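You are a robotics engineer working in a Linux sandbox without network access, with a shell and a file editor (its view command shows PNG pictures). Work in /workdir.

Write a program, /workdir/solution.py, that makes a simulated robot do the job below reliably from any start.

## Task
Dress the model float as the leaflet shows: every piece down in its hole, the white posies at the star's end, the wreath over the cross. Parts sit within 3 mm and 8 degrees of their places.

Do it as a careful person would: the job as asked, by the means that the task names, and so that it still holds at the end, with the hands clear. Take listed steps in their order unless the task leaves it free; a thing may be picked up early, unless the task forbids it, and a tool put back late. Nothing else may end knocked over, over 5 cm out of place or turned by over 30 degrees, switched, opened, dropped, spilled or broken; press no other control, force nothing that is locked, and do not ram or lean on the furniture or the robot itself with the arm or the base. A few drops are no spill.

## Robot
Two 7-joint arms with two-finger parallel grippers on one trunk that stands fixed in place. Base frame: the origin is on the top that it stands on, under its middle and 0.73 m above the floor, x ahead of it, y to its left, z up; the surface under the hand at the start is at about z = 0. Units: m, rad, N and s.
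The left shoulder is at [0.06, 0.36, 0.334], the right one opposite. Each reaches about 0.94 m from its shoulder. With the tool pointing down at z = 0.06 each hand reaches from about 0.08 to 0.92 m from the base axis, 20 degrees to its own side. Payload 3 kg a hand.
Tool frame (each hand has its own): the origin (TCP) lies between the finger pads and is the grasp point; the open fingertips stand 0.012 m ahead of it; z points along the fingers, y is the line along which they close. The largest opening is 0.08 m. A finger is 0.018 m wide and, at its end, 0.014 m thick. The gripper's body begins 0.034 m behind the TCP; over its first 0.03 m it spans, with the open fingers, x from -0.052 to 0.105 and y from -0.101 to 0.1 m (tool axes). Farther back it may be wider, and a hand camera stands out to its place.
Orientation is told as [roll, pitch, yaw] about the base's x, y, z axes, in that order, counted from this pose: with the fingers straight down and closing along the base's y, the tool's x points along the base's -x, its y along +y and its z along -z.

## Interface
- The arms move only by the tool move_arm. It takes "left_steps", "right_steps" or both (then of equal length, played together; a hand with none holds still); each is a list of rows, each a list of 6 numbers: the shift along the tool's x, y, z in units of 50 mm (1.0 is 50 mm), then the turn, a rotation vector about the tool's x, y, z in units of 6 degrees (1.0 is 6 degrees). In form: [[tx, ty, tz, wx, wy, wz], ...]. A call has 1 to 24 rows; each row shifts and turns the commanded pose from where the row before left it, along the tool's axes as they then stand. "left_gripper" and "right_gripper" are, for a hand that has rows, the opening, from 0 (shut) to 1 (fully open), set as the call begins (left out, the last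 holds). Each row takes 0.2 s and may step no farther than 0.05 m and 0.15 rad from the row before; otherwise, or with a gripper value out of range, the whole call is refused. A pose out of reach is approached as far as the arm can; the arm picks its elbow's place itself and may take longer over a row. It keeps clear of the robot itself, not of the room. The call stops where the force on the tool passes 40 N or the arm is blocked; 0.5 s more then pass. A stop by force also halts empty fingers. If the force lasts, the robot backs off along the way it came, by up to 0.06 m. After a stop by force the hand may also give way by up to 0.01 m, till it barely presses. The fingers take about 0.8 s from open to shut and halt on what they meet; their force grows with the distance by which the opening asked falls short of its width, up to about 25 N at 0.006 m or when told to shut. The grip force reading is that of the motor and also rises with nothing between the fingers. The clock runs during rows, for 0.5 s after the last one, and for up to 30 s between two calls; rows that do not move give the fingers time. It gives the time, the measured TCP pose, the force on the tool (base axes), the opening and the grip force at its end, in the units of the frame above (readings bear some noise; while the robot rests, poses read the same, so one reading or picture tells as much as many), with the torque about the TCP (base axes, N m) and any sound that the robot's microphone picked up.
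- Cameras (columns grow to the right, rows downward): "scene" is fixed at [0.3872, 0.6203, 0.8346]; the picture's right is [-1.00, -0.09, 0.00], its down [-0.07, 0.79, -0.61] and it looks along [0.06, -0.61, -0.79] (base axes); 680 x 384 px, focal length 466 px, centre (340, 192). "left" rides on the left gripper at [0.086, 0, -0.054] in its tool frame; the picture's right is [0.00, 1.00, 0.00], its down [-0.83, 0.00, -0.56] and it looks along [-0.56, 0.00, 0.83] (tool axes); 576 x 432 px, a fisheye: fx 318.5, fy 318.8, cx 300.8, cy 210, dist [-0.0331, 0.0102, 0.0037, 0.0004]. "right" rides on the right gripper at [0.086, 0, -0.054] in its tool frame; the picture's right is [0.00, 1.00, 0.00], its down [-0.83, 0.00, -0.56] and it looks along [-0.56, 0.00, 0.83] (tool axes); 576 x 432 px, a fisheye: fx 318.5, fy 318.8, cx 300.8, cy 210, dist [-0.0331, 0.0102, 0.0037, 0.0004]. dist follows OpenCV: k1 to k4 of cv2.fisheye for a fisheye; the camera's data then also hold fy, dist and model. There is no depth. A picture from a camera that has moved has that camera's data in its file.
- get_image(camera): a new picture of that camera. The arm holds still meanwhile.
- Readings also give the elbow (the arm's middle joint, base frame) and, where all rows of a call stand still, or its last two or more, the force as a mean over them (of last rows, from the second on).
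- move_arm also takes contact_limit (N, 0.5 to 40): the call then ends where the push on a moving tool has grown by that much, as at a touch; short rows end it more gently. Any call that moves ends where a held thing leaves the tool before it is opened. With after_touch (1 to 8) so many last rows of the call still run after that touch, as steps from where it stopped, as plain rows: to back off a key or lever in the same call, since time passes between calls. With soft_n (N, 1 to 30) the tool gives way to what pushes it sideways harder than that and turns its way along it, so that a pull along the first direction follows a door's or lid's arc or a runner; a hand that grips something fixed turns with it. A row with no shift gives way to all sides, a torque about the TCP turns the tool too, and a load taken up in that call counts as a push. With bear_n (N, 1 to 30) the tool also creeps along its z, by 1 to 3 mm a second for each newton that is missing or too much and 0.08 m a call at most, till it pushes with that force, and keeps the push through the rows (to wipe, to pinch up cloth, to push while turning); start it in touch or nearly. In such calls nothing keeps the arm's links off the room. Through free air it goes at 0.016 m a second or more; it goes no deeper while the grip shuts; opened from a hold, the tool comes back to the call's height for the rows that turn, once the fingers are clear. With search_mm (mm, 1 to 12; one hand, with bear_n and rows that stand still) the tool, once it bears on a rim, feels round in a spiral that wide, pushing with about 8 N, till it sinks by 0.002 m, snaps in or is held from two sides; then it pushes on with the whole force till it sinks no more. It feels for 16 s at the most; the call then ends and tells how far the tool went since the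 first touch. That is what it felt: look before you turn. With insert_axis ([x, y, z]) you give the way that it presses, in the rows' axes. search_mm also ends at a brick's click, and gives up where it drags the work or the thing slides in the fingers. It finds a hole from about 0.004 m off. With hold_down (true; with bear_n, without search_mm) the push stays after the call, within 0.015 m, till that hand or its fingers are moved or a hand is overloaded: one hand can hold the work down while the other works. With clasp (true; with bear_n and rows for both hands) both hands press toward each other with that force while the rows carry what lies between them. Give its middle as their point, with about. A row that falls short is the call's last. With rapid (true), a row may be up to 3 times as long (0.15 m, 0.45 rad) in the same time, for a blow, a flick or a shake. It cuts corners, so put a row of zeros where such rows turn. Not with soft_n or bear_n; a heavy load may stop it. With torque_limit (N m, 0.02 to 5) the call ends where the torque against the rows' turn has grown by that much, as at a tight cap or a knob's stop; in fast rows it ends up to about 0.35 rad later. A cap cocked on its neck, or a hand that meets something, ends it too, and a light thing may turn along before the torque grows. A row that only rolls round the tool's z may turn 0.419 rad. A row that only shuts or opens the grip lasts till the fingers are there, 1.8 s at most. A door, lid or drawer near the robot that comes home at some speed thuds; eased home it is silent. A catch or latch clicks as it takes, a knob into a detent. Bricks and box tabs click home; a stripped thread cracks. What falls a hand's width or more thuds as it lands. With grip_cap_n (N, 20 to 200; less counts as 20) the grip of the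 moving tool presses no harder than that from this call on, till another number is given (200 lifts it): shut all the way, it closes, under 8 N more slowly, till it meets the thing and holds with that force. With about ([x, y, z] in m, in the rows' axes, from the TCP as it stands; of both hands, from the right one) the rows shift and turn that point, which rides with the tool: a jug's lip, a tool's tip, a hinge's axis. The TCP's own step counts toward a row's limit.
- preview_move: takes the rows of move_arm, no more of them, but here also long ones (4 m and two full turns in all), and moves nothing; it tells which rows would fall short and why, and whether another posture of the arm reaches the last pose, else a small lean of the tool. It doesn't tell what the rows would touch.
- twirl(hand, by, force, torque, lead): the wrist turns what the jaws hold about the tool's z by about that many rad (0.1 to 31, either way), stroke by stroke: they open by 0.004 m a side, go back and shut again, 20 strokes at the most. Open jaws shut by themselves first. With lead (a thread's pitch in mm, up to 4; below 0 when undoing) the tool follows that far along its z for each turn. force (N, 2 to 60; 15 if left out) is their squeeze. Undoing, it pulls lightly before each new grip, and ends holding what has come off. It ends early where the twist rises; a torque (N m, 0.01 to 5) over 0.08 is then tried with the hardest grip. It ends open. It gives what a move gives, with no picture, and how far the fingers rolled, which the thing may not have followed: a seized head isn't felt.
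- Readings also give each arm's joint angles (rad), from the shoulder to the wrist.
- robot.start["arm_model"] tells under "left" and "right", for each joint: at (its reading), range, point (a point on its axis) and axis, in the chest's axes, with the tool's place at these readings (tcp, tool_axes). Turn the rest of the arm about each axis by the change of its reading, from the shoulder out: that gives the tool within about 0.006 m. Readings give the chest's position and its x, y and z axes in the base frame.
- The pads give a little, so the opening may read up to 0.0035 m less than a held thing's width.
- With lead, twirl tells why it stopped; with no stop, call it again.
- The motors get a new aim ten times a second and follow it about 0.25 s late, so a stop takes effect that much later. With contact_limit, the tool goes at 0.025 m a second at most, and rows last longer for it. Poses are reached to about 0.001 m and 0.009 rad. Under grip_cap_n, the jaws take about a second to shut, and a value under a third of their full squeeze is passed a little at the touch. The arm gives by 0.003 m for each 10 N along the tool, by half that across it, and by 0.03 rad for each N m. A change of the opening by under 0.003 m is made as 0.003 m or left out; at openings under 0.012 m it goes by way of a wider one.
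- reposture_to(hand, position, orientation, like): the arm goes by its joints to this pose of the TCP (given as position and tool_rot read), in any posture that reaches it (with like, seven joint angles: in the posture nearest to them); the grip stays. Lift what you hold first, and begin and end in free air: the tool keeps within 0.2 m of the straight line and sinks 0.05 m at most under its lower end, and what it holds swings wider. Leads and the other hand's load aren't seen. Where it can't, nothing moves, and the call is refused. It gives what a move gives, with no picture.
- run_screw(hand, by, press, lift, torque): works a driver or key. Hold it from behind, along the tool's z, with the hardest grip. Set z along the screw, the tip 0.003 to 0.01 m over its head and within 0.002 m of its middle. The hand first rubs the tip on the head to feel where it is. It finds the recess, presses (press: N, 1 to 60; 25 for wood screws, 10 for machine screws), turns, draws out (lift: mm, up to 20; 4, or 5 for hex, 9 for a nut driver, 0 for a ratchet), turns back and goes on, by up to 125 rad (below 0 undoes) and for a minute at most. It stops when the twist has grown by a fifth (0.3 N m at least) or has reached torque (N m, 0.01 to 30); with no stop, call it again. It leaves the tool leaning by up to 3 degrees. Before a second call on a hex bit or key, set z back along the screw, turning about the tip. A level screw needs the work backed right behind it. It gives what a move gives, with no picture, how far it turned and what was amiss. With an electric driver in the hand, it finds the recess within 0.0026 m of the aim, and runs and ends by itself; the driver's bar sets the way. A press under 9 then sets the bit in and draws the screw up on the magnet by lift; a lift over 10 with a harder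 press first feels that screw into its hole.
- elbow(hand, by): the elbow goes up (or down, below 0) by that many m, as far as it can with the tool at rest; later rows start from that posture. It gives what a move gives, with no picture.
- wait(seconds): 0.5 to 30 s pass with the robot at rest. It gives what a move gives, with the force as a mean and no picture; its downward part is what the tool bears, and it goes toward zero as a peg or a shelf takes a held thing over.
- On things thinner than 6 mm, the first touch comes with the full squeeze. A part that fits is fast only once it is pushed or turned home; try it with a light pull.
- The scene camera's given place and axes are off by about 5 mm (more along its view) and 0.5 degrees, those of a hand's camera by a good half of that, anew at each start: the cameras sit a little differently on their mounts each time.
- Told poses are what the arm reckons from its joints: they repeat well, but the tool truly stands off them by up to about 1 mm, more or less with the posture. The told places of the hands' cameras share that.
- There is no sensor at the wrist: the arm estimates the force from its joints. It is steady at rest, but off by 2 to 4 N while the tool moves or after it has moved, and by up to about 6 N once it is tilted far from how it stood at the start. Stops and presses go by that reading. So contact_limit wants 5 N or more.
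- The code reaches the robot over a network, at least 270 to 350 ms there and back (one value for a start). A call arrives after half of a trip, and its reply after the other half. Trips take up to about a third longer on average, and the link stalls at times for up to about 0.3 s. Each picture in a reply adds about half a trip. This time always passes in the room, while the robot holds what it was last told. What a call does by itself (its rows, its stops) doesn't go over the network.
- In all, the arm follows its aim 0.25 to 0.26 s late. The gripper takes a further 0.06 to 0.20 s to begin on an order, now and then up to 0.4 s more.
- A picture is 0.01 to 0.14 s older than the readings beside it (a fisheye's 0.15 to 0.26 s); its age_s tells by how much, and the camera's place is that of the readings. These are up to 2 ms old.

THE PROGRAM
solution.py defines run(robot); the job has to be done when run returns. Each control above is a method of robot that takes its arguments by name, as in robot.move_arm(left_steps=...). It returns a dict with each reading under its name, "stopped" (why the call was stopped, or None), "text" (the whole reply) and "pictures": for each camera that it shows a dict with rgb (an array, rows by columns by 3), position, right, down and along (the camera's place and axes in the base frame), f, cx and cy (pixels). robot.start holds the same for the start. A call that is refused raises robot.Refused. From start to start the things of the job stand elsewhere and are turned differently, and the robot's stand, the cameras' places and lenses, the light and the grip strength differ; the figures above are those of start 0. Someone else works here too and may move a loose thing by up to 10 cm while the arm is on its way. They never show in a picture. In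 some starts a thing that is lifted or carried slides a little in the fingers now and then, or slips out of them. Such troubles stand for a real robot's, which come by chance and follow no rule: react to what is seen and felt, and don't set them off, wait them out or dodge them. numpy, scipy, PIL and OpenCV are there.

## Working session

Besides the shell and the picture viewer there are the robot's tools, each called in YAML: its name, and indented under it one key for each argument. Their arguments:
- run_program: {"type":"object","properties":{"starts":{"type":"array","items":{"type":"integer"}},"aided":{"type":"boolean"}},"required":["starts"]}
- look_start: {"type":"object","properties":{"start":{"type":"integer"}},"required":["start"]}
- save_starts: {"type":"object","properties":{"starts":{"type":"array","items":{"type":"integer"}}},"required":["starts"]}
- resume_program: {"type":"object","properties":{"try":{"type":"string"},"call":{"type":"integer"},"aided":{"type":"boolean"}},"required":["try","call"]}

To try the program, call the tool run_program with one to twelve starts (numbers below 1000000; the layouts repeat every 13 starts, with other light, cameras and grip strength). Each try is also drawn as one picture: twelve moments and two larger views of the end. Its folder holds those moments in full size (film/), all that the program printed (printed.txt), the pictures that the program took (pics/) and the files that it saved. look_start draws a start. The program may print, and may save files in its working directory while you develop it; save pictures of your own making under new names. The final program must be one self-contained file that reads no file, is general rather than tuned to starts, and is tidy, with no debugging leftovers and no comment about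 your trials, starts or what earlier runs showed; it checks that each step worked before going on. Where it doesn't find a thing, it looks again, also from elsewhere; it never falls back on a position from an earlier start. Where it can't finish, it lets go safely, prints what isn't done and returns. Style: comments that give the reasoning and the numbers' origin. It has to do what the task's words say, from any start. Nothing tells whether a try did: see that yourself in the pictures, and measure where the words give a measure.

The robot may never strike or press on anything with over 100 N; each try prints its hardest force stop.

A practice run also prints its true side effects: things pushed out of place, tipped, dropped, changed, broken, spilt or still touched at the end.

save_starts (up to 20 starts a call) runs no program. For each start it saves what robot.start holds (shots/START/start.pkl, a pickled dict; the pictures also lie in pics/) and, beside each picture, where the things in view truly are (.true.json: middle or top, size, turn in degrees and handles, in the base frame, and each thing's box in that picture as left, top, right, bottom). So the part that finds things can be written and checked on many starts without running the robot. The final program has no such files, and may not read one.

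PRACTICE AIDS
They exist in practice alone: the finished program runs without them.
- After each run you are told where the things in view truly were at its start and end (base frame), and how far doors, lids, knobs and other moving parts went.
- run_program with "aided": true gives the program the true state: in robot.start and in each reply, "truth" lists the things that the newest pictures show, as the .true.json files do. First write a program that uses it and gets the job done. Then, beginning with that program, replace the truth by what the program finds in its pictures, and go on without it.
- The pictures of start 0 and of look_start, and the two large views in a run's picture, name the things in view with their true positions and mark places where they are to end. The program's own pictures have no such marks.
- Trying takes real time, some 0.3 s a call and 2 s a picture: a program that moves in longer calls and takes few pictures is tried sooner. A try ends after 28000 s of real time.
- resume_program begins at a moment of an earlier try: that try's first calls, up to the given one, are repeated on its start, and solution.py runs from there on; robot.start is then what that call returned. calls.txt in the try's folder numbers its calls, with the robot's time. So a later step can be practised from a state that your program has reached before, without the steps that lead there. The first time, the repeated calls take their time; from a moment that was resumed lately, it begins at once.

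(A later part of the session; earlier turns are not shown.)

```bash
cd /workdir && cat src/50_arms.py src/60_plans.py
```

```text
# ---------------------------------------------------------------- arms

class Arm:
    """One arm with its hand and camera. Both arms share `readings`, the newest reply."""

    # An elbow-up posture with the wrist in the middle of its range, and how much each joint is drawn to it.
    REST = np.array([0, 0, 0, 2.1, 0, 1.1, -0.785])
    PULL = np.array([0.1, 0.2, 0.5, 0.2, 0.5, 0.3, 0.0])

    def __init__(self, robot, side, readings):
        self.robot, self.side, self.readings = robot, side, readings
        self.sign = 1 if side == "left" else -1
        model = robot.start["arm_model"][side]
        chest = pose(readings["chest position"], np.array(readings["chest axes"]).T)
        self.at, self.range = np.array(model["at"]), np.array(model["range"])
        self.points, self.axes = carry(chest, np.array(model["point"])), unit(np.array(model["axis"]) @ chest[:3, :3].T)
        self.tool_at = chest @ pose(model["tcp"], rot(turn_of(np.array(model["tool_axes"]).T)))
        self.aim = self.tool      # rows count from the commanded pose, not from the measured one
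        self.mount = np.eye(4)    # the error of the camera's told place
        self.calibrated = False
        self.white = np.ones(3)   # the table's colour in this camera
        self.load = None          # the piece in the fingers
        self.other = None

    def reading(self, name):
        return np.array(self.readings[f"{self.side}_{name}"])

    @property
    def tool(self):
        return pose(self.reading("position"), Rotation.from_euler("xyz", self.reading("tool_rot")).as_matrix() @ FINGERS_DOWN)

    @property
    def joints(self):
        return self.reading("joint angles")

    @property
    def width(self):
        return float(self.reading("width"))

    def forward(self, q):
        """For n postures: the tool's poses, and the points and directions of the joints' axes."""
        R, t, points, axes = np.eye(3), np.zeros((len(q), 3)), [], []
        for point, axis, change in zip(self.points, self.axes, (q - self.at).T[:, :, None, None]):
            points.append(R @ point + t)
            axes.append(R @ axis + 0 * t)
            cross = np.cross(np.eye(3), axis)
            R = R @ (np.eye(3) + np.sin(change) * cross + (1 - np.cos(change)) * (cross @ cross))
            t = points[-1] - R @ point
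        return pose(t, R) @ self.tool_at, np.stack(points, 1), np.stack(axes, 1)

    def solve(self, tools, near=None, rounds=30):
        """Postures for these tool poses, and how far each stays from a joint's end (below 0: out of reach)."""
        if near is None:
            q = np.tile(self.REST, (len(tools), 1))
            out = spot(tools, (0, 0, -0.2)) - self.points[0]
            q[:, 0] = np.arctan2(out[:, 1], out[:, 0]) * np.sign(self.axes[0, 2])
            q[:, 6] += self.twist(self.forward(q)[0], tools)
        else:
            q = np.array(np.broadcast_to(near, (len(tools), 7)))
        low, high = self.range[:, 0] + 0.05, self.range[:, 1] - 0.05
        for left in range(rounds, -1, -1):
            now, points, axes = self.forward(q)
            # A radian counts as 0.3 m; the damping keeps the steps small near a stretched or folded arm.
            miss = np.hstack([tools[:, :3, 3] - now[:, :3, 3], 0.3 * turn_of(tools[:, :3, :3] @ np.swapaxes(now[:, :3, :3], 1, 2))])
            if left == 0:
                break
            slopes = np.concatenate([np.cross(axes, now[:, None, :3, 3] - points), 0.3 * axes], 2)
            drift = (self.REST - q) * self.PULL * (0.3 if left > 6 else 0)
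            wanted = miss - np.einsum("nij,ni->nj", slopes, drift)
            step = drift + (slopes @ np.linalg.solve(np.swapaxes(slopes, 1, 2) @ slopes + 5e-4 * np.eye(6), wanted[..., None]))[..., 0]
            q = q + step / np.maximum(1, np.abs(step).max(1) / 0.4)[:, None]
            q[:, :6] = np.clip(q[:, :6], low[:6], high[:6])
        if near is None:
            q[:, 6] = (q[:, 6] - self.REST[6] + np.pi) % (2 * np.pi) - np.pi + self.REST[6]
        spare = np.minimum(q - self.range[:, 0], self.range[:, 1] - q).min(1)
        return q, np.where(np.linalg.norm(miss, axis=1) < 1.5 * MM, spare, -1.0)

    def twist(self, now, tools):
        """The last joint's turn that best brings the tool's x axis round to where it is wanted."""
        x = np.einsum("nij,ni->nj", swing(now[:, :3, 2], tools[:, :3, 2]) @ now[:, :3, :3], tools[:, :3, 0])
        return np.arctan2(x[:, 1], x[:, 0]) * np.sign(self.axes[6] @ self.tool_at[:3, 2])

    def balls(self, q):
        """Centres of balls, 0.075 m in radius, that cover the arm from its upper link to the wrist."""
        tools, points, _ = self.forward(q)
        chain = [points[:, 2], points[:, 3], points[:, 4], spot(tools, (0, 0, -0.22))]
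        return np.stack([a + (b - a) * share for a, b, count in zip(chain, chain[1:], (1, 7, 2))
                         for share in np.arange(count) / count], 1)

    def order(self, control, **arguments):
        try:
            self.readings.update(getattr(self.robot, control)(**arguments))
        except self.robot.Refused as refusal:
            raise Trouble(f"the {self.side} arm's order was refused: {refusal}")
        return self.readings["stopped"]

    def rows(self, goals, step):
        """Rows that lead the commanded pose through the goals, each with the pose that it ends at."""
        rows, at = [], self.aim
        for goal in goals:
            whole, start = inv(at) @ goal, at
            count = int(max(np.linalg.norm(whole[:3, 3]) / step, np.linalg.norm(turn_of(whole[:3, :3])) / 0.14)) + 1
            for k in range(1, count + 1):
                end = between(start, goal, k / count)
                change, at = inv(at) @ end, end
                rows.append((np.r_[change[:3, 3] / (50 * MM), turn_of(change[:3, :3]) / (6 * DEG)].tolist(), end))
        return rows

    def follow(self, goals, step=0.045, opening=None, **options):
        """Move straight from goal to goal. Gives why the arm was stopped, or None."""
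        rows = self.rows(goals, step)
        if opening is not None:
            options[self.side + "_gripper"] = float(np.clip(opening / OPEN, 0, 1))
        for first in range(0, len(rows), 24):
            part = rows[first:first + 24]
            stopped = self.order("move_arm", **{self.side + "_steps": [row for row, _ in part]}, **options)
            self.aim = part[-1][1]
            if stopped or not self.is_at(self.aim, 4 * MM):
                self.aim = self.tool
                return stopped or "it fell short of its aim"
        return None

    def is_at(self, goal, within):
        miss = inv(goal) @ self.tool
        return np.linalg.norm(miss[:3, 3]) < within and np.linalg.norm(turn_of(miss[:3, :3])) < within / 0.12

    def corrected(self, goal):
        """The aim that brings the tool to the goal, if it lags as it does now."""
        return goal @ inv(self.tool) @ self.aim

    def grip(self, opening):
        self.follow([self.aim], opening=opening)

    def feel_to(self, goals, step=0.02):
        """Move through the goals till the hand touches something. 6 N is just over the force reading's drift."""
        self.follow([self.corrected(goal) for goal in goals], step, contact_limit=6)
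        return self.is_at(goals[-1], 3 * MM)

    def feel_for_hole(self):
        """Bear on a rim and feel round it in a spiral, straight down whichever way the hand leans."""
        self.order("move_arm", **{self.side + "_steps": [[0] * 6] * 3}, bear_n=8, search_mm=4,
                   insert_axis=(-UP @ self.tool[:3, :3]).tolist())
        self.aim = self.tool

    def straighten(self):
        """Bring the elbow back to the posture that the plans count on; it drifts as the arm moves."""
        q = self.solve(self.aim[None])[0][0]
        if np.abs(q - self.joints).max() > 0.4:
            self.order("reposture_to", hand=self.side, position=self.aim[:3, 3].tolist(), like=q.tolist(),
                       orientation=Rotation.from_matrix(self.aim[:3, :3] @ FINGERS_DOWN).as_euler("xyz").tolist())

    def look(self):
        other_hand = Thing("hand", Model(gripper_solids(self.other.width), spacing=None), self.other.tool)
        picture = self.robot.get_image(camera=self.side)["pictures"][self.side]
        return View(picture, self.mount, self.white, self.tool, self.width, [other_hand])

    @property
    def held(self):
        """The load in the base frame."""
        return Thing(self.load.kind, self.load.model, self.tool @ self.load.T)

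# ---------------------------------------------------------------- paths

def arm_is_clear(arm, q, heights):
    """For n postures: whether the arm's links keep off the things on the table and the trunk's post."""
    return heights.room(arm.balls(q), 0.07).min(1) > 0.06


def gap_between(arm, q, other_q):
    """For n postures of both arms: the least distance between them, roughly."""
    tools, others = arm.forward(q)[0], arm.other.forward(other_q)[0]
    mine, theirs = arm.balls(q), arm.other.balls(other_q)
    gaps = [np.linalg.norm(mine[:, :, None] - theirs[:, None], axis=-1).min((1, 2)) - 0.15,
            OPEN_HAND.distance(carry(inv(others), mine)).min(1) - 0.075,
            OPEN_HAND.distance(carry(inv(tools), theirs)).min(1) - 0.075,
            OPEN_HAND.distance(carry(inv(others) @ tools, ROUGH_HAND[::3])).min(1)]
    return np.min(gaps, axis=0)


def bulk(load):
    """Points on the hand and on what it holds, in the tool frame."""
    return ROUGH_HAND if load is None else np.vstack([ROUGH_HAND, carry(load.T, load.model.cloud[::5])])


def find_path(arm, goal, heights):
    """Tool poses that lead to the goal: straight up, across at the lowest safe height, straight down.

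    The way across is that of the joints turning evenly, so the arm can follow it.
    """
    start, points = arm.aim, bulk(arm.load)
    levels = min(start[2, 3], goal[2, 3]) + np.array([0, 0.03, 0.06, 0.1, 0.14, 0.18, 0.23, 0.28, 0.34])
    ups, downs = (shifted(T, np.outer(np.maximum(levels - T[2, 3], 0), UP)) for T in (start, goal))
    q_ups, spare_up = arm.solve(ups, near=arm.joints, rounds=6)
    q_downs, spare_down = arm.solve(downs, near=arm.solve(goal[None])[0], rounds=12)
    for bend in (0, 1):
        for k in np.flatnonzero((spare_up > 0) & (spare_down > 0)):
            # If the even way is barred, try one that swings out through the arm's home.
            middle = (q_ups[k] + q_downs[k]) / 2
            middle[:6] += bend * (arm.solve(home(arm)[None])[0][0] - middle)[:6]
            count = int(np.abs(q_ups[k] - middle).max() / 0.1) + 2
            q = np.vstack([np.linspace(q_ups[k], middle, count), np.linspace(middle, q_downs[k], count)[1:]])
            tools = arm.forward(q)[0]
            if (heights.room(carry(tools, points), 0.025).min() > 0.015 and arm_is_clear(arm, q, heights).all()
                    and gap_between(arm, q, arm.other.joints[None]).min() > 0.02):
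                return [ups[k], *tools[1:-1], downs[k], goal]
    return None


def home(arm):
    """Where an arm waits: high on its own side, out of the other's way."""
    return pose((0.4, 0.52 * arm.sign, 0.38), FINGERS_DOWN)


def reachable(arm, tools, heights):
    """How far the joints stay from their ends, at the poses and 8 cm above them; below 0 where the arm can't be."""
    q, spare = arm.solve(tools)
    spare = np.minimum(spare, arm.solve(raised(tools, 0.08), q, 8)[1])
    apart = gap_between(arm, q, arm.other.solve(home(arm.other)[None])[0]) > 0.03
    return np.where(arm_is_clear(arm, q, heights) & apart, spare, -1.0), q


def heading_of(tool):
    """The way that the hand's camera faces."""
    return np.arctan2(-tool[0, 1], tool[1, 1])


def viewpoint(arm, target, heading, lean, distance, heights, scenery=None):
    """A tool pose from which the camera looks at the target, as near to the wish as the arm and the things allow."""
    turn, tilt = np.mgrid[-np.pi:np.pi:24j, -0.3:0.3:3j].reshape(2, -1)
    turn -= turn[np.abs(turn).argmin()]
    looking_down = np.array([[0, 1, 0], [1, 0, 0], [0, 0, -1]])
    axes = rot(np.outer(heading + turn, UP)) @ rot(np.outer(lean + tilt, (0, -1, 0))) @ looking_down
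    reach = np.full(len(turn), float(distance))
    for _ in range(4):
        tools = pose(target - axes[:, :, 2] * reach[:, None], axes) @ inv(CAMERA)
        short = 0.017 - heights.room(carry(tools, bulk(arm.load)), 0.025).min(1)
        reach += np.clip(short + MM, 0, 0.2) / -axes[:, 2, 2]
    spare, q = reachable(arm, tools, heights)
    merit = -np.abs(turn) - np.abs(tilt) - 8 * reach + 2 * np.minimum(spare, 0.4)
    if scenery:
        sight = target - axes[:, None, :, 2] * np.arange(0.05, 0.25, 0.01)[:, None]
        merit -= 3 * (scenery.room(sight, 0).min(1) < 0)
    good = (spare > 0.12) & (short < 0)
    if not good.any():
        raise Trouble(f"the {arm.side} camera can't be brought over that spot")
    return tools[np.argmax(np.where(good, merit, -np.inf))]


def clear_above(tool, load, heights, least):
    """The pose raised by so much at least, and till the hand and its load are over all that is near."""
    return raised(tool, max(least, 0.017 - heights.room(carry(tool, bulk(load)), 0.025).min()))


# ---------------------------------------------------------------- grips

FINGER_GAP = 3.5 * MM  # on each side of a piece; its place is known to a millimetre or so


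class Site:
    """A place for the pads: the TCP's height on the piece's axis, the width there, and the way the fingers close.

    `across` is "x" or "y" of the piece, "round" for any way round the axis, or "z" for end to end.
    """

    def __init__(self, role, height, width, across):
        self.role, self.height, self.width, self.across = role, height * MM, width * MM, across
        self.opening = min(self.width + 2 * FINGER_GAP, OPEN)


# A piece can be pushed home by its "head". From its "foot" the other hand can take its head.
# Held by any other site, it can at least be laid down where there is more room.
SITES = {
    "mound": [Site("head", 14, 54, "round")],
    "knocker": [Site("head", 23, 12, "y"), Site("foot", -2, 42, "x"), Site("other", 8.5, 41, "z")],
    "candlestick": [Site("head", 31, 18, "round"), Site("foot", 1.5, 23.5, "round"), Site("other", 14, 52, "z")],
    "white posy": [Site("head", 45, 29, "round"), Site("foot", 17, 22.5, "round"), Site("other", 24, 72, "z")],
    "lantern": [Site("head", 50, 28, "round"), Site("foot", 23, 24, "round"), Site("foot", 1.5, 23.5, "round")],
    "taper": [Site("head", 34, 12, "round"), Site("foot", 0, 12, "round")],
    "cross": [Site("head", 106, 13, "x"), Site("head", 100, 12, "y"), Site("foot", 15, 12, "x")],
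    "wreath": [Site("head", 14, 40, "round")],
}
SITES["pink posy"] = SITES["white posy"]


def grips_at(kind, site, turn_step, pitches):
    """Tool poses in the piece's frame. At pitch 0 the fingers point along the axis, from the head to the pin."""
    if site.across == "z":
        frames = [rot(UP * a) @ rot((s * np.pi / 2, 0, 0)) for a in np.arange(0, 360, turn_step) * DEG for s in (-1, 1)]
        pitches = [0]
    else:
        turns = {"round": np.arange(0, 360, turn_step), "y": (0, 180), "x": (90, 270)}[site.across]
        frames = [rot(UP * a * DEG) @ FINGERS_DOWN for a in turns]
    pitched = pose((0, 0, site.height), np.array(frames)[None] @ rot(np.outer(pitches, (0, DEG, 0)))[:, None])
    # The piece must not touch the palm, nor the fingers while they stand open.
    hand = Model(gripper_solids(site.opening), spacing=None)
    fits = hand.distance(carry(inv(pitched[:, 0]), MODELS[kind].cloud)).min(1) > 1.5 * MM
    return pitched[fits].reshape(-1, 4, 4)


def ahead(T, by):
    """The pose moved along the fingers."""
    return T @ pose(np.multiply.outer(by, UP))


def plan_handover(giver, load, heights):
    """Poses for both hands at which the other one can take the load by its head."""
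    taker = giver.other
    site = SITES[load.kind][0]
    grips = load.T @ grips_at(load.kind, site, 15, [0, -12, 12])
    hand = Model(gripper_solids(load.opening), spacing=None)
    points = np.vstack([fingers(site.opening)[::4], BODY[::4]])
    gaps = np.min([hand.distance(carry(ahead(grips, -back), points)).min(1) for back in (0, 0.03, 0.06)], axis=0)
    grips = grips[gaps >= min(gaps.max(), 6 * MM) - 0.1 * MM]
    if gaps.max() < 3 * MM:
        return []
    # Draw places between the arms, with the piece's head leaning to the taker.
    n = 500
    lean = rot(UP * (taker.sign * np.pi / 2 + RANDOM.uniform(-1.6, 1.6, (n, 1)))) @ rot(np.outer(RANDOM.uniform(0, 1, n), (0, 1, 0)))
    pieces = pose(RANDOM.uniform((0.36, -0.1, 0.2), (0.56, 0.1, 0.36), (n, 3)), lean @ rot(UP * RANDOM.uniform(-np.pi, np.pi, (n, 1))))
    gives = pieces @ inv(load.T)
    gives = gives[(gives[:, 2, 2] < 0) & (gives[:, 1, 2] * taker.sign > 0.2)]
    gives = np.repeat(gives, 4, axis=0)
    takes = gives @ grips[RANDOM.integers(len(grips), size=len(gives))]
    low = np.minimum(heights.room(carry(gives, bulk(load)), 0.025).min(1), heights.room(carry(takes, ROUGH_HAND), 0.025).min(1))
    gives, takes = gives[low > 0.03], takes[low > 0.03]
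    (q_give, spare_give), (q_take, spare_take) = giver.solve(gives), taker.solve(takes)
    spare = np.min([spare_give, spare_take, giver.solve(ahead(gives, -0.08), q_give, 6)[1],
                    taker.solve(ahead(takes, -0.1), q_take, 6)[1]], axis=0)
    links = np.linalg.norm(giver.balls(q_give)[:, :, None] - taker.balls(q_take)[:, None], axis=-1).min((1, 2))
    good = (spare > 0.15) & (links > 0.22) & arm_is_clear(giver, q_give, heights) & arm_is_clear(taker, q_take, heights)
    strain = ((q_give - giver.REST) ** 2 + (q_take - taker.REST) ** 2) @ (giver.PULL + 0.03)
    merit = np.minimum(spare, 0.5) - 0.2 * strain - takes[:, 2, 3]
    return [(gives[k], takes[k]) for k in np.argsort(-merit) if good[k]][:6]


def plan_place(arm, load, goal, near, wide):
    """The best tool pose that puts the load at the goal or turned alike, or None. `near` is a fine map of that spot."""
    count = TURNS[load.kind] or 36
    tools = goal @ pose((0, 0, 0), rot(np.outer(np.arange(count) * 2 * np.pi / count, UP))) @ inv(load.T)
    if tools[0, 2, 2] > -np.cos(58 * DEG):
        return None
    margin = clearance(near, tools, load.opening)
    spare, q = reachable(arm, tools, wide)
    merit = 200 * np.minimum(margin, 6 * MM) + 2 * np.minimum(spare, 0.5) - 0.2 * np.abs(q[:, 6] - arm.joints[6])
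    good = (margin >= 2 * MM) & (spare > 0.12)
    return tools[np.argmax(np.where(good, merit, -np.inf))] if good.any() else None


class Load(Thing):
    """A piece in the fingers, posed in the tool frame: as it was gripped, and as it was last seen."""

    def __init__(self, piece, tool, site, opening):
        T = inv(tool) @ piece.T
        super().__init__(piece.kind, piece.model, shifted(T, -spot(T, UP * site.height) * (0, 1, 0)))  # the pads centre it
        self.gripped, self.opening = self.T, opening


class Pick:
    """A way to take a piece: with which arm, at which site and tool pose, and how good a way it is."""

    def __init__(self, piece, arm, site, tool, margin, merit):
        self.piece, self.arm, self.site, self.tool, self.margin, self.merit = piece, arm, site, tool, margin, merit
        self.opening = site.opening

    @property
    def load(self):
        return Load(self.piece, self.tool, self.site, self.opening)


PITCHES = {"head": [0] + [s * p for p in range(10, 51, 10) for s in (-1, 1)],
           "foot": [s * p for p in range(60, 136, 15) for s in (-1, 1)], "other": [0]}
RUN_IN = 0.025  # the last stretch to a piece goes along the fingers


def list_picks(piece, others, arms, wide):
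    """All ways to take the piece that keep clear of the others, the best first."""
    without, within = spot_map(others, piece.centre), Heights([piece], piece.centre, 0.1, MM)
    picks = []
    for rank, site in enumerate(SITES[piece.kind]):
        opening = site.opening
        tools = piece.T @ grips_at(piece.kind, site, 7.5, PITCHES[site.role])
        tools = tools[tools[:, 2, 2] < -np.cos(51 * DEG)]
        # A low piece is taken a little above its axis, so that the fingertips stay off what it lies on.
        short = 1.6 * MM - without.room(carry(tools, fingers(opening)[::3]), 0).min(1, initial=1)
        tools = ahead(tools, np.maximum(short, 0) / tools[:, 2, 2])[short < 6 * MM]
        margin = np.minimum(clearance(without, tools, opening), clearance(without, ahead(tools, -RUN_IN), opening))
        margin *= within.room(carry(ahead(tools, -RUN_IN), fingers(opening)[::3]), MM).min(1, initial=1) > 0
        tools, margin = tools[margin >= 2 * MM], margin[margin >= 2 * MM]
        # An upright hand is the easiest to place with, and its camera should look down rather than along.
        merit = (300 * np.minimum(margin, 4.5 * MM) + 50 * margin - 2.5 * angle(tools[:, :3, 2], -UP) + 0.5 * tools[:, 2, 0]
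                 - 0.3 * rank - {"head": 0, "foot": 3, "other": 6}[site.role])
        for arm in arms if len(tools) else []:
            spare, q = reachable(arm, tools, wide)
            ease = 2 * np.minimum(spare, 0.4) - 0.1 * np.abs(q[:, 6] - arm.joints[6]) + arm.sign * piece.centre[1]
            picks += [Pick(piece, arm, site, tools[k], margin[k], merit[k] + ease[k]) for k in np.flatnonzero(spare > 0.12)]
    return sorted(picks, key=lambda pick: -pick.merit)
```

```bash
cd /workdir && cat src/70_job.py dev/hook.py dev/util.py dev/sub.py dev/ov.py dev/lg.sh dev/p3.py
```

```text
# ---------------------------------------------------------------- the job

# The sweep over the table: the spot that a camera looks at, its heading (degrees) and its lean (rad).
# Each part of the table shows in three pictures or more, and the headings differ enough to calibrate by.
SWEEP = {"right": [(0.66, -0.3, 45, 0), (0.7, -0.15, 0, 0.15), (0.55, -0.38, -45, 0),
                   (0.43, 0, -60, 0.1), (0.43, 0, 45, 0), (0.43, 0.02, 110, 0.3)],
         "left": [(0.3, 0.3, 0, 0.1), (0.45, 0.02, 45, 0), (0.43, 0, -45, 0),
                  (0.4, 0.02, -120, 0.2), (0.15, 0.17, -135, 0.25), (0.2, 0.2, -45, 0)]}
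# How far a piece may be from where it was gripped (tool axes), and how far from a guess once it has slid.
FIRM = np.array([1 * MM, 1.5 * MM, 1 * MM, 2 * DEG, 1.5 * DEG, 5 * DEG])
SLID = np.array([4 * MM, 1.5 * MM, 4 * MM, 3 * DEG, 8 * DEG, 8 * DEG])
PATIENCE = 6  # setbacks with one place before it is left open


class Job:
    def __init__(self, robot):
        readings = dict(robot.start)
        self.arms = left, right = [Arm(robot, side, readings) for side in ("left", "right")]
        left.other, right.other = right, left
        self.scene = None
        self.setbacks = dict.fromkeys(PLACES, 0)

    # ------------------------------------------------------------ moving and looking

    def go(self, arm, goal, heights, opening=None):
        path = find_path(arm, goal, heights)
        if stopped := (arm.follow(path, opening=opening) if path else "there is no clear way"):
            raise Trouble(f"the {arm.side} hand didn't get to its aim: {stopped}")

    def park(self, arm, heights):
        if not arm.is_at(home(arm), 0.01):
            self.go(arm, home(arm), heights)
            arm.straighten()

    def look(self, arm, expected=None):
        """A picture, in which the load is measured first: it may have slid."""
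        view = arm.look()
        if arm.load:
            self.find_load(arm, view, expected)
        view.robot_parts += [holder.held for holder in self.arms if holder.load]
        return view

    def look_at(self, arm, target, heading, lean=0.45, distance=0.2, heights=None):
        """Take the camera over a target; unless told otherwise, so high that a thing that was moved isn't hit."""
        scenery = None if heights is UNSEEN else self.scene.heights()
        heights = heights or self.scene.safe_heights()
        self.park(arm.other, heights)
        self.go(arm, viewpoint(arm, np.asarray(target), heading, lean, distance, heights, scenery), heights,
                opening=None if arm.load else OPEN)
        return self.look(arm)

    def find_load(self, arm, view, expected):
        load, tool = arm.load, arm.tool
        if arm.width < 4 * MM:  # the thinnest part of any piece is an 8 mm pin
            arm.load = None
            raise Trouble(f"the {load.kind} has slipped out of the fingers")
        others = self.scene.around(arm.held, 0)
        best = Fit(load.model, tool @ load.gripped, [view], FIRM, tool, others, spreads=(5, 2.5, 1.5))
        if best.support < 0.55:
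            # It slides between the pads and turns about the line that they close along.
            slides = RANDOM.normal(size=(1500, 6)) * (7 * MM, 0, 11 * MM, 0, 12 * DEG, 0)
            poses = tool @ pose(slides[:, :3], rot(slides[:, 3:])) @ load.gripped
            backdrop = [Backdrop(view, self.scene.table, self.scene.things)]
            guesses = list(poses[np.argsort(-judge(backdrop, load.model, poses, every=2)[0])[:6]])
            guesses += [tool @ load.gripped] + ([] if expected is None else [expected])
            slid = max((Fit(load.model, T, [view], SLID, tool, others, spreads=(6, 4, 2.5, 1.5)) for T in guesses),
                       key=lambda fit: fit.support)
            if slid.support > best.support + 0.12:
                best, load.gripped = slid, inv(tool) @ slid.T
        load.T = inv(tool) @ best.T
        load.support = best.support

    # ------------------------------------------------------------ taking stock

    def survey(self):
        """Look over the whole table from above all that can stand on it."""
        sweeps = {}
        for arm in self.arms:
            shift = RANDOM.uniform(-25, 25) if self.scene else 0  # a second sweep shouldn't miss what the first did
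            sweeps[arm] = [self.look_at(arm, (x, y, 0), (heading + shift) * DEG, lean, 0.39, UNSEEN)
                           for x, y, heading, lean in SWEEP[arm.side]]
        views = [view for arm in self.arms for view in sweeps[arm]]
        untuned = [arm for arm in self.arms[::-1] if not arm.calibrated]
        for arm in untuned:
            arm.mount[:], arm.white[:] = np.eye(4), table_colour(sweeps[arm])
        scene = Scene(views, self.arms)
        for arm in untuned:
            calibrate(scene.float, sweeps[arm], arm.mount)
        scene.take_stock(views, self.scene)
        self.scene = scene
        for arm in untuned:
            self.tune(arm, sweeps[arm])

    def tune(self, arm, far_views):
        """Near views of the float tell a camera's shift on its mount from its turn; far ones alone can't."""
        scene, facing_in = self.scene, -arm.sign * 45 * DEG
        views = [self.look_at(arm, spot(scene.float.T, (0, 0, 0.09)), facing_in + turn * DEG, lean, 0.19, scene.heights())
                 for turn, lean in ((-90, 0.5), (0, 0.3), (90, 0.5))]
        calibrate(scene.float, far_views + views, arm.mount, scene.but(scene.float))
        for view in views:
            scene.confirm([view])
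        arm.calibrated = True

    # ------------------------------------------------------------ taking a piece

    def choose_pick(self, pieces, places, arms):
        """The best way to take one of the pieces that also leads on to its place."""
        scene, wide = self.scene, self.scene.heights()
        picks = [pick for piece in pieces for pick in list_picks(piece, scene.but(piece), arms, wide)]
        whim = 0.5 * self.setbacks[places[0]]  # after a setback, not the same way again
        tried = set()
        for pick in sorted(picks, key=lambda pick: -pick.merit + whim * RANDOM.normal()):
            load = pick.load
            like = (pick.arm, pick.site, *np.round(load.T[:3, 2], 1), round(load.T[2, 3] / (3 * MM)),
                    *np.round(load.T[:3, 0] * bool(TURNS[load.kind]), 1))
            if like not in tried:
                tried.add(like)
                if (pick.site.role == "other" or pick.site.role == "head" and self.choose_place(pick.arm, load, places)
                        or pick.site.role == "foot" and plan_handover(pick.arm, load, scene.safe_heights())):
                    return pick
        return None

    def measure(self, piece, views):
        """Find the piece and what stands near it as this hand's camera sees them."""
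        scene = self.scene
        scene.confirm(views[-1:])
        for other in scene.loose:
            if other is not piece and other.slack is FLAT and np.linalg.norm(other.centre - piece.centre) < 0.16:
                fit = Fit(other.model, other.T, views[-1:], FLAT / 2, others=scene.around(other))
                if fit.count > 25 and fit.support > 0.55:
                    other.T = fit.T
        fit = scene.fit(piece, views[-1:] if piece.slack is FLAT else views, spreads=(6, 4, 2, 1.5))
        if fit.support < 0.35:
            raise Trouble(f"the {piece.kind} isn't where it was")

    def take(self, pick, places):
        arm, piece, scene = pick.arm, pick.piece, self.scene
        # One view places a piece that rests on a known level; a leaning one needs views from several sides.
        views = [self.look_at(arm, piece.centre, heading_of(pick.tool) + turn * DEG)
                 for turn in ((0,) if piece.slack is FLAT else (-70, 70, 0))]
        self.measure(piece, views)
        for _ in range(3):
            if not (pick := self.choose_pick([piece], places, [arm])):
                return
            hover = clear_above(ahead(pick.tool, -RUN_IN), None, scene.heights(), 0.03)
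            self.go(arm, hover, scene.heights(), pick.opening)
            before = piece.T
            views.append(self.look(arm))
            self.measure(piece, views)
            shift = spot(piece.T - before, UP * pick.site.height)
            if np.linalg.norm(shift) < 2 * MM:
                break
        tool = shifted(pick.tool, shift)
        if not arm.feel_to([ahead(tool, -RUN_IN), tool]):
            arm.follow([ahead(arm.aim, -0.01)])
            raise Trouble(f"the hand met something on its way to the {piece.kind}")
        self.close_on(arm, piece, pick.site, pick.opening)
        scene.loose.remove(piece)
        arm.follow([raised(arm.aim, 0.03)], step=0.006)
        self.look(arm)

    def close_on(self, arm, piece, site, opening):
        arm.grip(0)
        if abs(arm.width - site.width) > 5 * MM:  # the pads give by up to 3.5 mm
            arm.grip(opening)
            arm.follow([ahead(arm.aim, -RUN_IN)])
            raise Trouble(f"the fingers didn't close on the {piece.kind} as they should")
        arm.load = Load(piece, arm.tool, site, opening)

    def hand_over(self, giver, give, take):
        """The other hand takes the piece by its head, from where its own camera sees it."""
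        taker, load, site, heights = giver.other, giver.load, SITES[giver.load.kind][0], self.scene.safe_heights()
        planned, grip = load.T, inv(give @ load.T) @ take
        self.park(taker, heights)
        self.go(giver, give, heights)
        self.look(giver)
        if not sits_at(load.kind, load.T, planned, 2.5 * MM):
            return  # it has slid, so the meeting is planned anew
        piece, views = giver.held, []
        self.go(taker, ahead(piece.T @ grip, -0.09), heights, site.opening)
        try:
            for back in (0.035, 0):
                views.append(taker.look())
                fit = Fit(piece.model, giver.held.T, views, np.array([2.5 * MM] * 3 + [2 * DEG] * 3), spreads=(6, 4, 2, 1.5))
                if fit.support < 0.35:
                    raise Trouble(f"the {load.kind} isn't where the {giver.side} hand should hold it")
                piece.T = fit.T if TURNS[load.kind] else turned_like(fit.T, piece.T, 0)
                if not taker.feel_to([ahead(piece.T @ grip, -back)]):
                    raise Trouble("the hands met")
            self.close_on(taker, piece, site, site.opening)
        except Trouble:
            taker.follow([ahead(take, -0.1)], step=0.02)
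            raise
        giver.load = None
        giver.grip(load.opening + 4 * MM)
        giver.follow([ahead(giver.aim, -0.08)], step=0.02)
        self.park(giver, heights)
        self.look(taker)

    # ------------------------------------------------------------ putting it in

    def choose_place(self, arm, load, places):
        """The first of the places that the load can be put into, and the tool's pose for that."""
        scene = self.scene
        for place in places:
            if place.kind == load.kind:
                goal = scene.goal(place)
                tool = plan_place(arm, load, goal, spot_map(scene.things, goal[:3, 3]), scene.heights())
                if tool is not None:
                    return place, tool
        return None

    def measure_goal(self, place, view):
        """Where the piece is to end as this camera sees it; what carries it stands a little loose in its own hole."""
        scene = self.scene
        scene.confirm([view])
        if not place.on:
            return scene.goal(place)
        carrier = scene.seated[place.on]
        play = np.array([MM, MM, 1e-6, 1 * DEG, 1 * DEG, 3 * DEG])
        fit = Fit(carrier.model, carrier.T, [view], play, carrier.T, scene.around(carrier), spreads=(4, 2, 1.5))
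        return (fit.T if fit.support > 0.4 else carrier.T) @ inv(place.on.T) @ place.T

    def seat(self, arm, place, tool):
        scene, load = self.scene, arm.load
        scene.confirm([self.look_at(arm, scene.goal(place)[:3, 3], heading_of(tool))])
        if not (choice := self.choose_place(arm, load, [place])):
            return
        goal, tool = scene.goal(place), choice[1]
        near = spot_map(scene.things, goal[:3, 3])
        depth = -near.room(carry(goal, load.model.cloud), MM).min()  # how far it has to go in
        self.go(arm, clear_above(tool, load, scene.heights(), depth + 0.02), scene.heights())
        for lift in (depth + 4 * MM, -2 * MM):
            goal = turned_like(self.measure_goal(place, self.look(arm)), arm.held.T, TURNS[load.kind])
            tool = goal @ inv(load.T)
            if not clearance(near, tool[None], load.opening)[0]:
                return  # it has slid, so the way in is planned anew
            arm.feel_to([raised(tool, max(depth + 4 * MM, arm.tool[2, 3] - tool[2, 3])), raised(tool, lift)], step=0.02 if lift > 0 else 0.004)
        if arm.tool[2, 3] - tool[2, 3] > 3 * MM:
            arm.feel_for_hole()
        self.look(arm, expected=goal)
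        if not sits_at(load.kind, arm.held.T, goal, 3.5 * MM):
            arm.follow([raised(arm.aim, depth + 0.02)], step=0.006)
            raise Trouble(f"the {load.kind} doesn't go into its place")
        arm.load = None
        arm.grip(load.opening)
        arm.follow([raised(arm.aim, 0.05)], step=0.0125)
        view = self.look(arm)
        piece = Thing(load.kind, load.model, goal, SETTLED * (1, 1, 1, 1, 1, 4))
        fit = scene.fit(piece, [view], spreads=(4, 2, 1.5))
        if fit.support < 0.35 or not sits_at(load.kind, piece.T, goal, 2.5 * MM):
            raise Trouble(f"the {load.kind} didn't stay in its place")
        scene.seat(place)

    # ------------------------------------------------------------ the whole

    def due(self):
        """The open places of the first step that has any, but for those given up."""
        places = [place for place in PLACES if place not in self.scene.seated and self.setbacks[place] < PATIENCE
                  and (not place.on or place.on in self.scene.seated)]
        return [place for place in places if place.step == places[0].step]

    def advance(self, places):
        """Do the next thing toward filling one of the places."""
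        scene = self.scene
        if arm := next((arm for arm in self.arms if arm.load), None):
            if choice := self.choose_place(arm, arm.load, places):
                self.seat(arm, *choice)
            elif meetings := plan_handover(arm, arm.load, scene.safe_heights()):
                self.hand_over(arm, *meetings[0])
            else:
                raise NotImplementedError("lay down")
            return
        pieces = [piece for piece in scene.loose if any(piece.kind == place.kind for place in places)]
        pick = self.choose_pick(pieces, places, self.arms)
        if pick and pick.site.role != "other":
            self.take(pick, places)
        else:
            print("no way to take", places[0].kind)
            for place in places:
                self.setbacks[place] = PATIENCE

    def run(self):
        surveyed, places = False, []
        for _ in range(200):
            try:
                if not surveyed:
                    self.survey()
                    surveyed = True
                if not (places := self.due()):
                    break
                self.advance(places)
            except Trouble as trouble:
                print(f"Setback: {trouble}.")
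                surveyed = False
                if places:
                    self.setbacks[places[0]] += 1
        for arm in self.arms:
            self.park(arm, UNSEEN)


def run(robot):
    Job(robot).run()

# ---- dev hook
import pickle as _pk, time as _tm, sys as _sys, builtins as _bi, functools as _ft
np.set_printoptions(precision=2,suppress=True,linewidth=220)
_log=open('log.txt','w',buffering=1)
def log(*a): _bi.print(*a,file=_log)
def print(*a): _bi.print(f'[{_N[0]}]',*a); log('PRINT',*a)
_order=Arm.order; _look=Arm.look; _N=[0,0]; _J=[None]; _TR=[None]
def _o(self,control,**k):
    _N[0]+=1; st=_order(self,control,**k); r=self.readings
    rows=k.get(self.side+'_steps',[]); opt={a.replace(self.side+'_','')[:4]:(round(b,2) if isinstance(b,float) else b) for a,b in k.items() if not a.endswith('_steps') and a not in('like','position','orientation','hand','insert_axis')}
    log(f"    [{_N[0]}] t{r['t']:.0f} {self.side[0]} {control[:4]} n{len(rows)}",*[f'{a}={b}' for a,b in opt.items()],(self.tool[:3,3]*1e3).round(1),'q',self.joints.round(1),'F',self.reading('force').round(0),'w%.1f'%(self.width*1e3),(st or '')[:110].replace('the force on the tool changed by as much as was asked','TOUCH').split(';')[0], r['text'][r['text'].find('search'):][:200] if 'search_mm' in k else '', 'SOUND '+str(r.get('sound')) if r.get('sound') else '')
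    return st
def _l(self,*a,**k):
    _N[0]+=1; _N[1]+=1; r=self.robot.get_image
    class P:
        def get_image(s,**kw):
            x=r(**kw); p=dict(x['pictures'][self.side]); p['reading']={a:b for a,b in self.readings.items() if a not in('pictures','truth','arm_model','text')}; p['truth']=_TR[0]=x.get('truth'); p['mount']=self.mount.copy(); p['white']=self.white.copy(); p['side']=self.side
            p['load']=None if self.load is None else (self.load.kind,self.load.T,self.load.gripped)
            S=_J[0].scene; p['things']=[(t.kind,t.T,t.slack is FLAT) for t in S.things] if S else []
            q=dict(p); q['rgb']=cv2.imencode('.png',np.asarray(p['rgb']))[1]; _pk.dump(q,open('v%03d.pkl'%_N[1],'wb')); return x
    keep=self.robot; self.robot=P()
    try: v=_look(self,*a,**k)
    finally: self.robot=keep
    v.name='v%03d'%_N[1]; log(f'    [{_N[0]}] look',self.side,v.name); return v
Arm.order=_o; Arm.look=_l
_NAME={id(m):k for k,m in [*MODELS.items(),('float',FLOAT),('board',BOARD),('leaflet',LEAFLET)]}
_fit=Fit.__init__
def _f(self,model,T,views,*a,**k):
    _fit(self,model,T,views,*a,**k)
    f=_sys._getframe(1); who=f.f_code.co_name
    if who=='fit': who=f.f_back.f_code.co_name
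    if who in('rate','<genexpr>') or self.count==0: return
    c=spot(self.T,model.centre); d=(c-spot(T,model.centre))*1e3; tr=''
    for t in _TR[0] or []:
        if _NAME[id(model)].split()[-1] in t['name'] and np.linalg.norm(c-t['centre'])<.02: tr='true-err %s'%((c-t['centre'])*1e3).round(1)
    log(f'      fit {who} {_NAME[id(model)]} n{self.count} s{self.support:.2f} w{self.weakest:.2f} d{d.round(1)} r{(turn_of(self.T[:3,:3]@T[:3,:3].T)/DEG).round(1)}',tr)
Fit.__init__=_f
def _d(x):
    if isinstance(x,Pick): return f"<{x.piece.kind} {(x.piece.centre*1e3).round()} {x.arm.side} {x.site.role}{x.site.height*1e3:.0f} m{x.margin*1e3:.1f} tilt{angle(x.tool[:3,2],-UP)/DEG:.0f} op{x.opening*1e3:.0f}>"
    if isinstance(x,Arm): return x.side
    if isinstance(x,Place): return f'{x.kind}@{(x.T[:2,3]*1e3).round()}'
    if isinstance(x,Thing): return f'{x.kind}{(x.centre*1e3).round()}'
    return ''
def _wrap(name):
    fn=getattr(Job,name,None)
    if fn is None: return
    def w(self,*a,**k):
        _J[0]=self; t=_tm.process_time()
        if name not in('choose_pick','find_load','run'): log('>',name,*map(_d,a))
        r=fn(self,*a,**k)
        if name=='choose_pick': log('  chose',_d(r),'%.1fs'%(_tm.process_time()-t))
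        if name=='find_load': L=a[0].load; log('      load',L.kind,(L.T[:3,3]*1e3).round(1),L.T[:3,2].round(3),'s%.2f'%L.support)
        if name=='tune': log('  mount',(a[0].mount[:3,3]*1e3).round(1),(turn_of(a[0].mount[:3,:3])/DEG).round(2))
        if name=='survey':
            S=self.scene; log('  scene float',(S.float.T[:2,3]*1e3).round(),round(np.arctan2(S.float.T[1,0],S.float.T[0,0])/DEG,1),'boards',len(S.boards),'seated',len(S.seated),'missing',{k:S.missing(k) for k in MODELS if S.missing(k)},'odd',[_d(p)+('' if p.slack is FLAT else 'FREE') for p in S.loose if p.T[2,2]<.99],'cpu %.0f'%(_tm.process_time()-t))
        return r
    setattr(Job,name,w)
for _n in 'run survey tune choose_pick take hand_over seat find_load lay_down push search'.split(): _wrap(_n)
from lib import *
import pickle,glob,time,json
np.set_printoptions(precision=2,suppress=True,linewidth=200)
def load(f): return pickle.load(open(f,'rb'))
def toolpose(r,h): return pose(r[h+'_position'],Rotation.from_euler('xyz',r[h+'_tool_rot']).as_matrix()@FINGERS_DOWN)
def mkview(f,h,mount):
    p=load(f); v=View(p,mount,np.ones(3),toolpose(p['reading'],h),p['reading'][h+'_width']); v.name=f.split('/')[-1][:-4]; v.p=p; return v
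def draw(view,things,S=3,crop=None,others=True):
    im=cv2.resize(view.rgb[:,:,::-1],None,fx=S,fy=S,interpolation=cv2.INTER_CUBIC)
    for t in things:
        P,N,_=outline(view,t.model,t.T,[o for o in things if o is not t] if others else [],3 if t.model.radius<.1 else 6)
        for u in view.project(carry(t.T,P)): cv2.circle(im,tuple(int(x) for x in ((u+.5)*S-.5)*16),16,(255,0,0) if t.model.radius<.1 else (255,0,255),-1,cv2.LINE_AA,4)
    if crop is not None:
        c,w,h=crop; u=((view.project(np.array(c))+.5)*S).astype(int); im=cv2.copyMakeBorder(im,h,h,w,w,0); u=np.clip(u,0,np.array(im.shape[1::-1])-[2*w,2*h]); im=im[u[1]+h//2:u[1]+h//2+h,u[0]+w//2:u[0]+w//2+w]
    return im
def sheet(ims,cols,out='pics/a.png'):
    H=max(i.shape[0] for i in ims);W=max(i.shape[1] for i in ims)
    o=np.zeros((H*((len(ims)+cols-1)//cols),W*cols,3),np.uint8)
    for k,i in enumerate(ims): o[H*(k//cols):H*(k//cols)+i.shape[0],W*(k%cols):W*(k%cols)+i.shape[1]]=i
    cv2.imwrite(out,o)
SURV={int(d.split('start')[1]):d for d in sorted(glob.glob('runs/007_*')+glob.glob('runs/008_*'))}
def truth(s):
    T={}
    for c in ('scene','left','right'):
        for t in json.load(open(f'shots/{s}/pics/000_{c}.true.json'))['things']: T[(t['name'],tuple(t['centre']))]=t
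    return list(T.values())
def yaw(T): return np.degrees(np.arctan2(T[1,0],T[0,0]))
def ortho(view,T,model,z0,z1,half,S=8):
    # picture of the plane through the axis, facing the camera
    e=spot(inv(T),view.eye); u=unit(np.cross([0,0,1],e))
    zz=np.arange(z1,z0,-1/S); xx=np.arange(-half,half,1/S)
    P=(xx[None,:,None]*u+zz[:,None,None]*UP)*MM
    px=view.project(carry(T,P.reshape(-1,3))).reshape(len(zz),len(xx),2).astype(np.float32)
    im=cv2.remap(view.rgb[:,:,::-1],px,None,cv2.INTER_CUBIC)
    pts,_,_=outline(view,model,T,[],1)
    n=np.cross(u,UP); t=(0-e@n)/((pts-e)@n); Q=(e+(pts-e)*t[:,None])/MM
    for q in Q: cv2.circle(im,(int((q@u+half)*S),int((z1-q[2])*S)),1,(255,0,0),-1)
    for z in range(int(z0)//10*10+10,int(z1),10):
        y=int((z1-z)*S); cv2.line(im,(0,y),(12,y),(0,255,255),1); cv2.putText(im,str(z),(12,y+4),0,.4,(0,255,255),1)
    for x in range(-half//5*5,half,5): X=int((x+half)*S); cv2.line(im,(X,0),(X,10 if x%10 else 20),(0,255,255),1)
    return im
def surv(s,hands=('right','left')):
    C=load('dev/cal.pkl')[s]
    return [mkview(f,h,C[h][0]) for h in hands for f in sorted(glob.glob(f'{SURV[s]}/{h[0]}?.pkl'))],C[hands[0]][1]
def orthophoto(v,z,x0,x1,y0,y1,S):
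    xs=np.arange(x1,x0,-1e-3/S); ys=np.arange(y1,y0,-1e-3/S)
    P=np.stack([*np.meshgrid(xs,ys,indexing='ij'),np.full((len(xs),len(ys)),z)],-1)
    return cv2.remap(v.rgb[:,:,::-1],v.project(P).astype(np.float32),None,cv2.INTER_CUBIC)
def plan(v,T,z,hx,hy,S=3,grid=20):
    xs=np.arange(-hx,hx,1/S); ys=np.arange(hy,-hy,-1/S)
    X,Y=np.meshgrid(xs,ys); P=np.stack([X,Y,np.full(X.shape,z)],-1)*MM
    im=cv2.remap(v.rgb[:,:,::-1],v.project(carry(T,P.reshape(-1,3))).reshape(*X.shape,2).astype(np.float32),None,cv2.INTER_CUBIC)
    for x in range(-(hx//grid)*grid,hx,grid):
        cv2.putText(im,str(x),(int((x+hx)*S)-8,12),0,.35,(0,255,255))
        for y in range(-(hy//grid)*grid,hy,grid): cv2.circle(im,(int((x+hx)*S),int((hy-y)*S)),1,(255,255,0),-1)
    for y in range(-(hy//grid)*grid,hy,grid): cv2.putText(im,str(y),(0,int((hy-y)*S)+4),0,.35,(0,255,255))
    return im
def rv(run,n):
    p=load(f'runs/{run}/v%03d.pkl'%n); p['rgb']=cv2.imdecode(p['rgb'],1); h=p['side']
    o='left' if h=='right' else 'right'; v=View(p,p['mount'],p.get('white',np.ones(3)),toolpose(p['reading'],h),p['reading'][h+'_width'],[Thing('hand',Model(gripper_solids(p['reading'][o+'_width']),spacing=None),toolpose(p['reading'],o))]); v.p=p; v.name='v%03d'%n; v.side=h; return v
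def label(im,t): im=np.ascontiguousarray(im); cv2.putText(im,t,(4,16),0,.55,(0,255,255),2); return im
def show(run,ns,cols=4,S=.75): sheet([label(cv2.resize(rv(run,n).rgb[:,:,::-1],None,fx=S,fy=S),str(n)) for n in ns],cols)
KIND={'gilt candlestick':'candlestick','little lantern':'lantern','brass knocker':'knocker','white posy':'white posy','pink posy':'pink posy','little taper':'taper','wooden cross':'cross','yellow wreath':'wreath'}
def tthing(t):
    if t['name']=='model float': return Thing('float',FLOAT,flat_pose(*t['centre'][:2],0,t['yaw']*DEG))
    m=MODELS[KIND[t['name']]]; A=rot(UP*t['yaw']*DEG)@rot((t['tilt']*DEG,0,0)); return Thing(KIND[t['name']],m,pose(t['centre']-A@m.centre,A))
ALL={**MODELS,'float':FLOAT,'board':BOARD,'leaflet':LEAFLET,'stand':STAND}
def things_of(v): return [Thing(k,ALL[k],T,FLAT if f else FREE) for k,T,f in v.p['things']]
def over(run,n,S=2,nxt=True):
    v=rv(run,n); src=v
    if nxt:
        try: src=rv(run,n+1)
        except Exception: pass
    th=[t for t in things_of(src) if t.kind not in('stand',)]
    if v.p['load']: k,T,G=(src.p['load'] if src.p['load'] and src.side==v.side else v.p['load']); th.append(Thing(k,MODELS[k],v.tool@T))
    return label(draw(v,th,S),str(n))
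class Rb: pass
def job_at(run,n,s=None):
    v=rv(run,n); s=int(run.split('start')[1])%13 if s is None else s
    r=Rb(); r.start=load(f'shots/{s}/start.pkl'); J=Job(r); J.arms[0].readings.update(v.p['reading'])
    S=Scene.__new__(Scene); th=things_of(v); S.arms=J.arms; g=lambda k:[t for t in th if t.kind==k]
    S.stand,S.float,S.boards,S.leaflet=g('stand')[0],g('float')[0],g('board'),(g('leaflet')+[None])[0]
    S.table=load(f'/tmp/prep{22 if s==9 else s}.pkl')[0].table; S.loose=[]; S.seated={}
    for t in th:
        if t.kind in MODELS:
            pl=[p for p in PLACES if p.kind==t.kind and sits_at(t.kind,t.T,S.goal(p),.003)]
            if pl: S.seated[pl[0]]=t
            else: S.loose.append(t)
    J.scene=S
    if v.p['load']:
        k,T,G=v.p['load']; a=[a for a in J.arms if a.side==v.side][0]; a.load=Load(Thing(k,MODELS[k],a.tool@T),a.tool,SITES[k][0],SITES[k][0].opening); a.load.T=T; a.load.gripped=G
    return J,v
def desc(p): return f"{p.arm.side[0]} {p.site.role}{p.site.height*1e3:.0f} m{p.margin*1e3:.1f} tilt{np.degrees(angle(p.tool[:3,2],-UP)):.0f} pitch{np.degrees(angle(p.tool[:3,2],-p.piece.T[:3,2])):.0f}"
def sub(f,a,b,n=1):
    f='/workdir/'+f; s=open(f).read(); assert s.count(a)>=1,(f,a); open(f,'w').write(s.replace(a,b) if n==0 else s.replace(a,b,n))
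def cut(f,a,b,new=''):
    f='/workdir/'+f; s=open(f).read(); i=s.index(a); j=s.index(b,i) if b else len(s); open(f,'w').write(s[:i]+new+s[j:])
from dev.util import *
import sys
run=sys.argv[1]; ns=[int(a) for a in sys.argv[2:]]
S=1.5 if len(ns)<=4 else 1
sheet([over(run,n,S) for n in ns],2 if len(ns)<=4 else 3)
#!/bin/bash
# brief log: steps, prints, stops
grep -E '^>|PRINT|scene|search|stopped|SOUND' runs/$1/log.txt | cut -c1-${2:-150} | awk '!(p==$0){print} {p=$0}'
from dev.p1 import *
def hmap(things,c,piece=None,half=.17,tools=(),op=.03):
    H=Heights(things,c,half,MM).map; im=cv2.applyColorMap(np.clip(H/.16*255,0,255).astype(np.uint8),cv2.COLORMAP_TURBO); im[H==0]=(60,60,60)
    px=lambda p:((p[...,:2]-c[:2]+half)/MM).astype(int)
    if piece is not None:
        m=Heights([piece],c,half,MM).map>0; im[m]=(255,255,255); u=px(spot(piece.T,(0,0,-.008))); cv2.circle(im,(u[1],u[0]),3,(0,0,255),-1)
    for T in tools:
        for u in px(carry(T,np.vstack([BODY[BODY[:,2]>-.06][::2],fingers(op)[::3]]))):
            if 0<=min(u) and max(u)<len(im): im[u[0],u[1]]=(255,0,255)
    return np.ascontiguousarray(im[::-1,::-1])
CASES=[(0,535,-162),(1,261,26),(1,685,-254),(2,111,219),(3,211,325),(4,454,-159),(5,547,-66),(5,657,-314),(6,575,-24),(6,300,71),(6,704,-238),(6,252,19),(8,54,167),(8,555,-54),(22,131,263),(22,120,204),(10,127,221),(11,708,-35),(11,145,264),(12,743,-84),(12,57,184),(12,660,-298),(12,120,203),(7,731,-215),(10,676,-269)]
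def stage(s,x,y):
    S,V=load(f'/tmp/found{s}.pkl'); S.float.T=load('dev/cal.pkl')[s]['right'][1]
    for t in S.loose: t.model=MODELS[t.kind]
    p=min(S.loose,key=lambda t:np.linalg.norm(t.centre[:2]*1e3-(x,y))); kinds=[pl.kind for pl in PLACES]
    for pl in PLACES[:kinds.index(p.kind)]:
        S.loose.remove([t for t in S.loose if t.kind==pl.kind][0]); S.seated[pl]=Thing(pl.kind,MODELS[pl.kind],S.float.T@pl.T)
    return S,p
if __name__=='__main__':
    ims=[]
    for c in CASES:
        S,p=stage(*c); ims.append(label(hmap(S.things,p.centre,p),f'{c[0]} {p.kind}'))
    sheet(ims,5)
```

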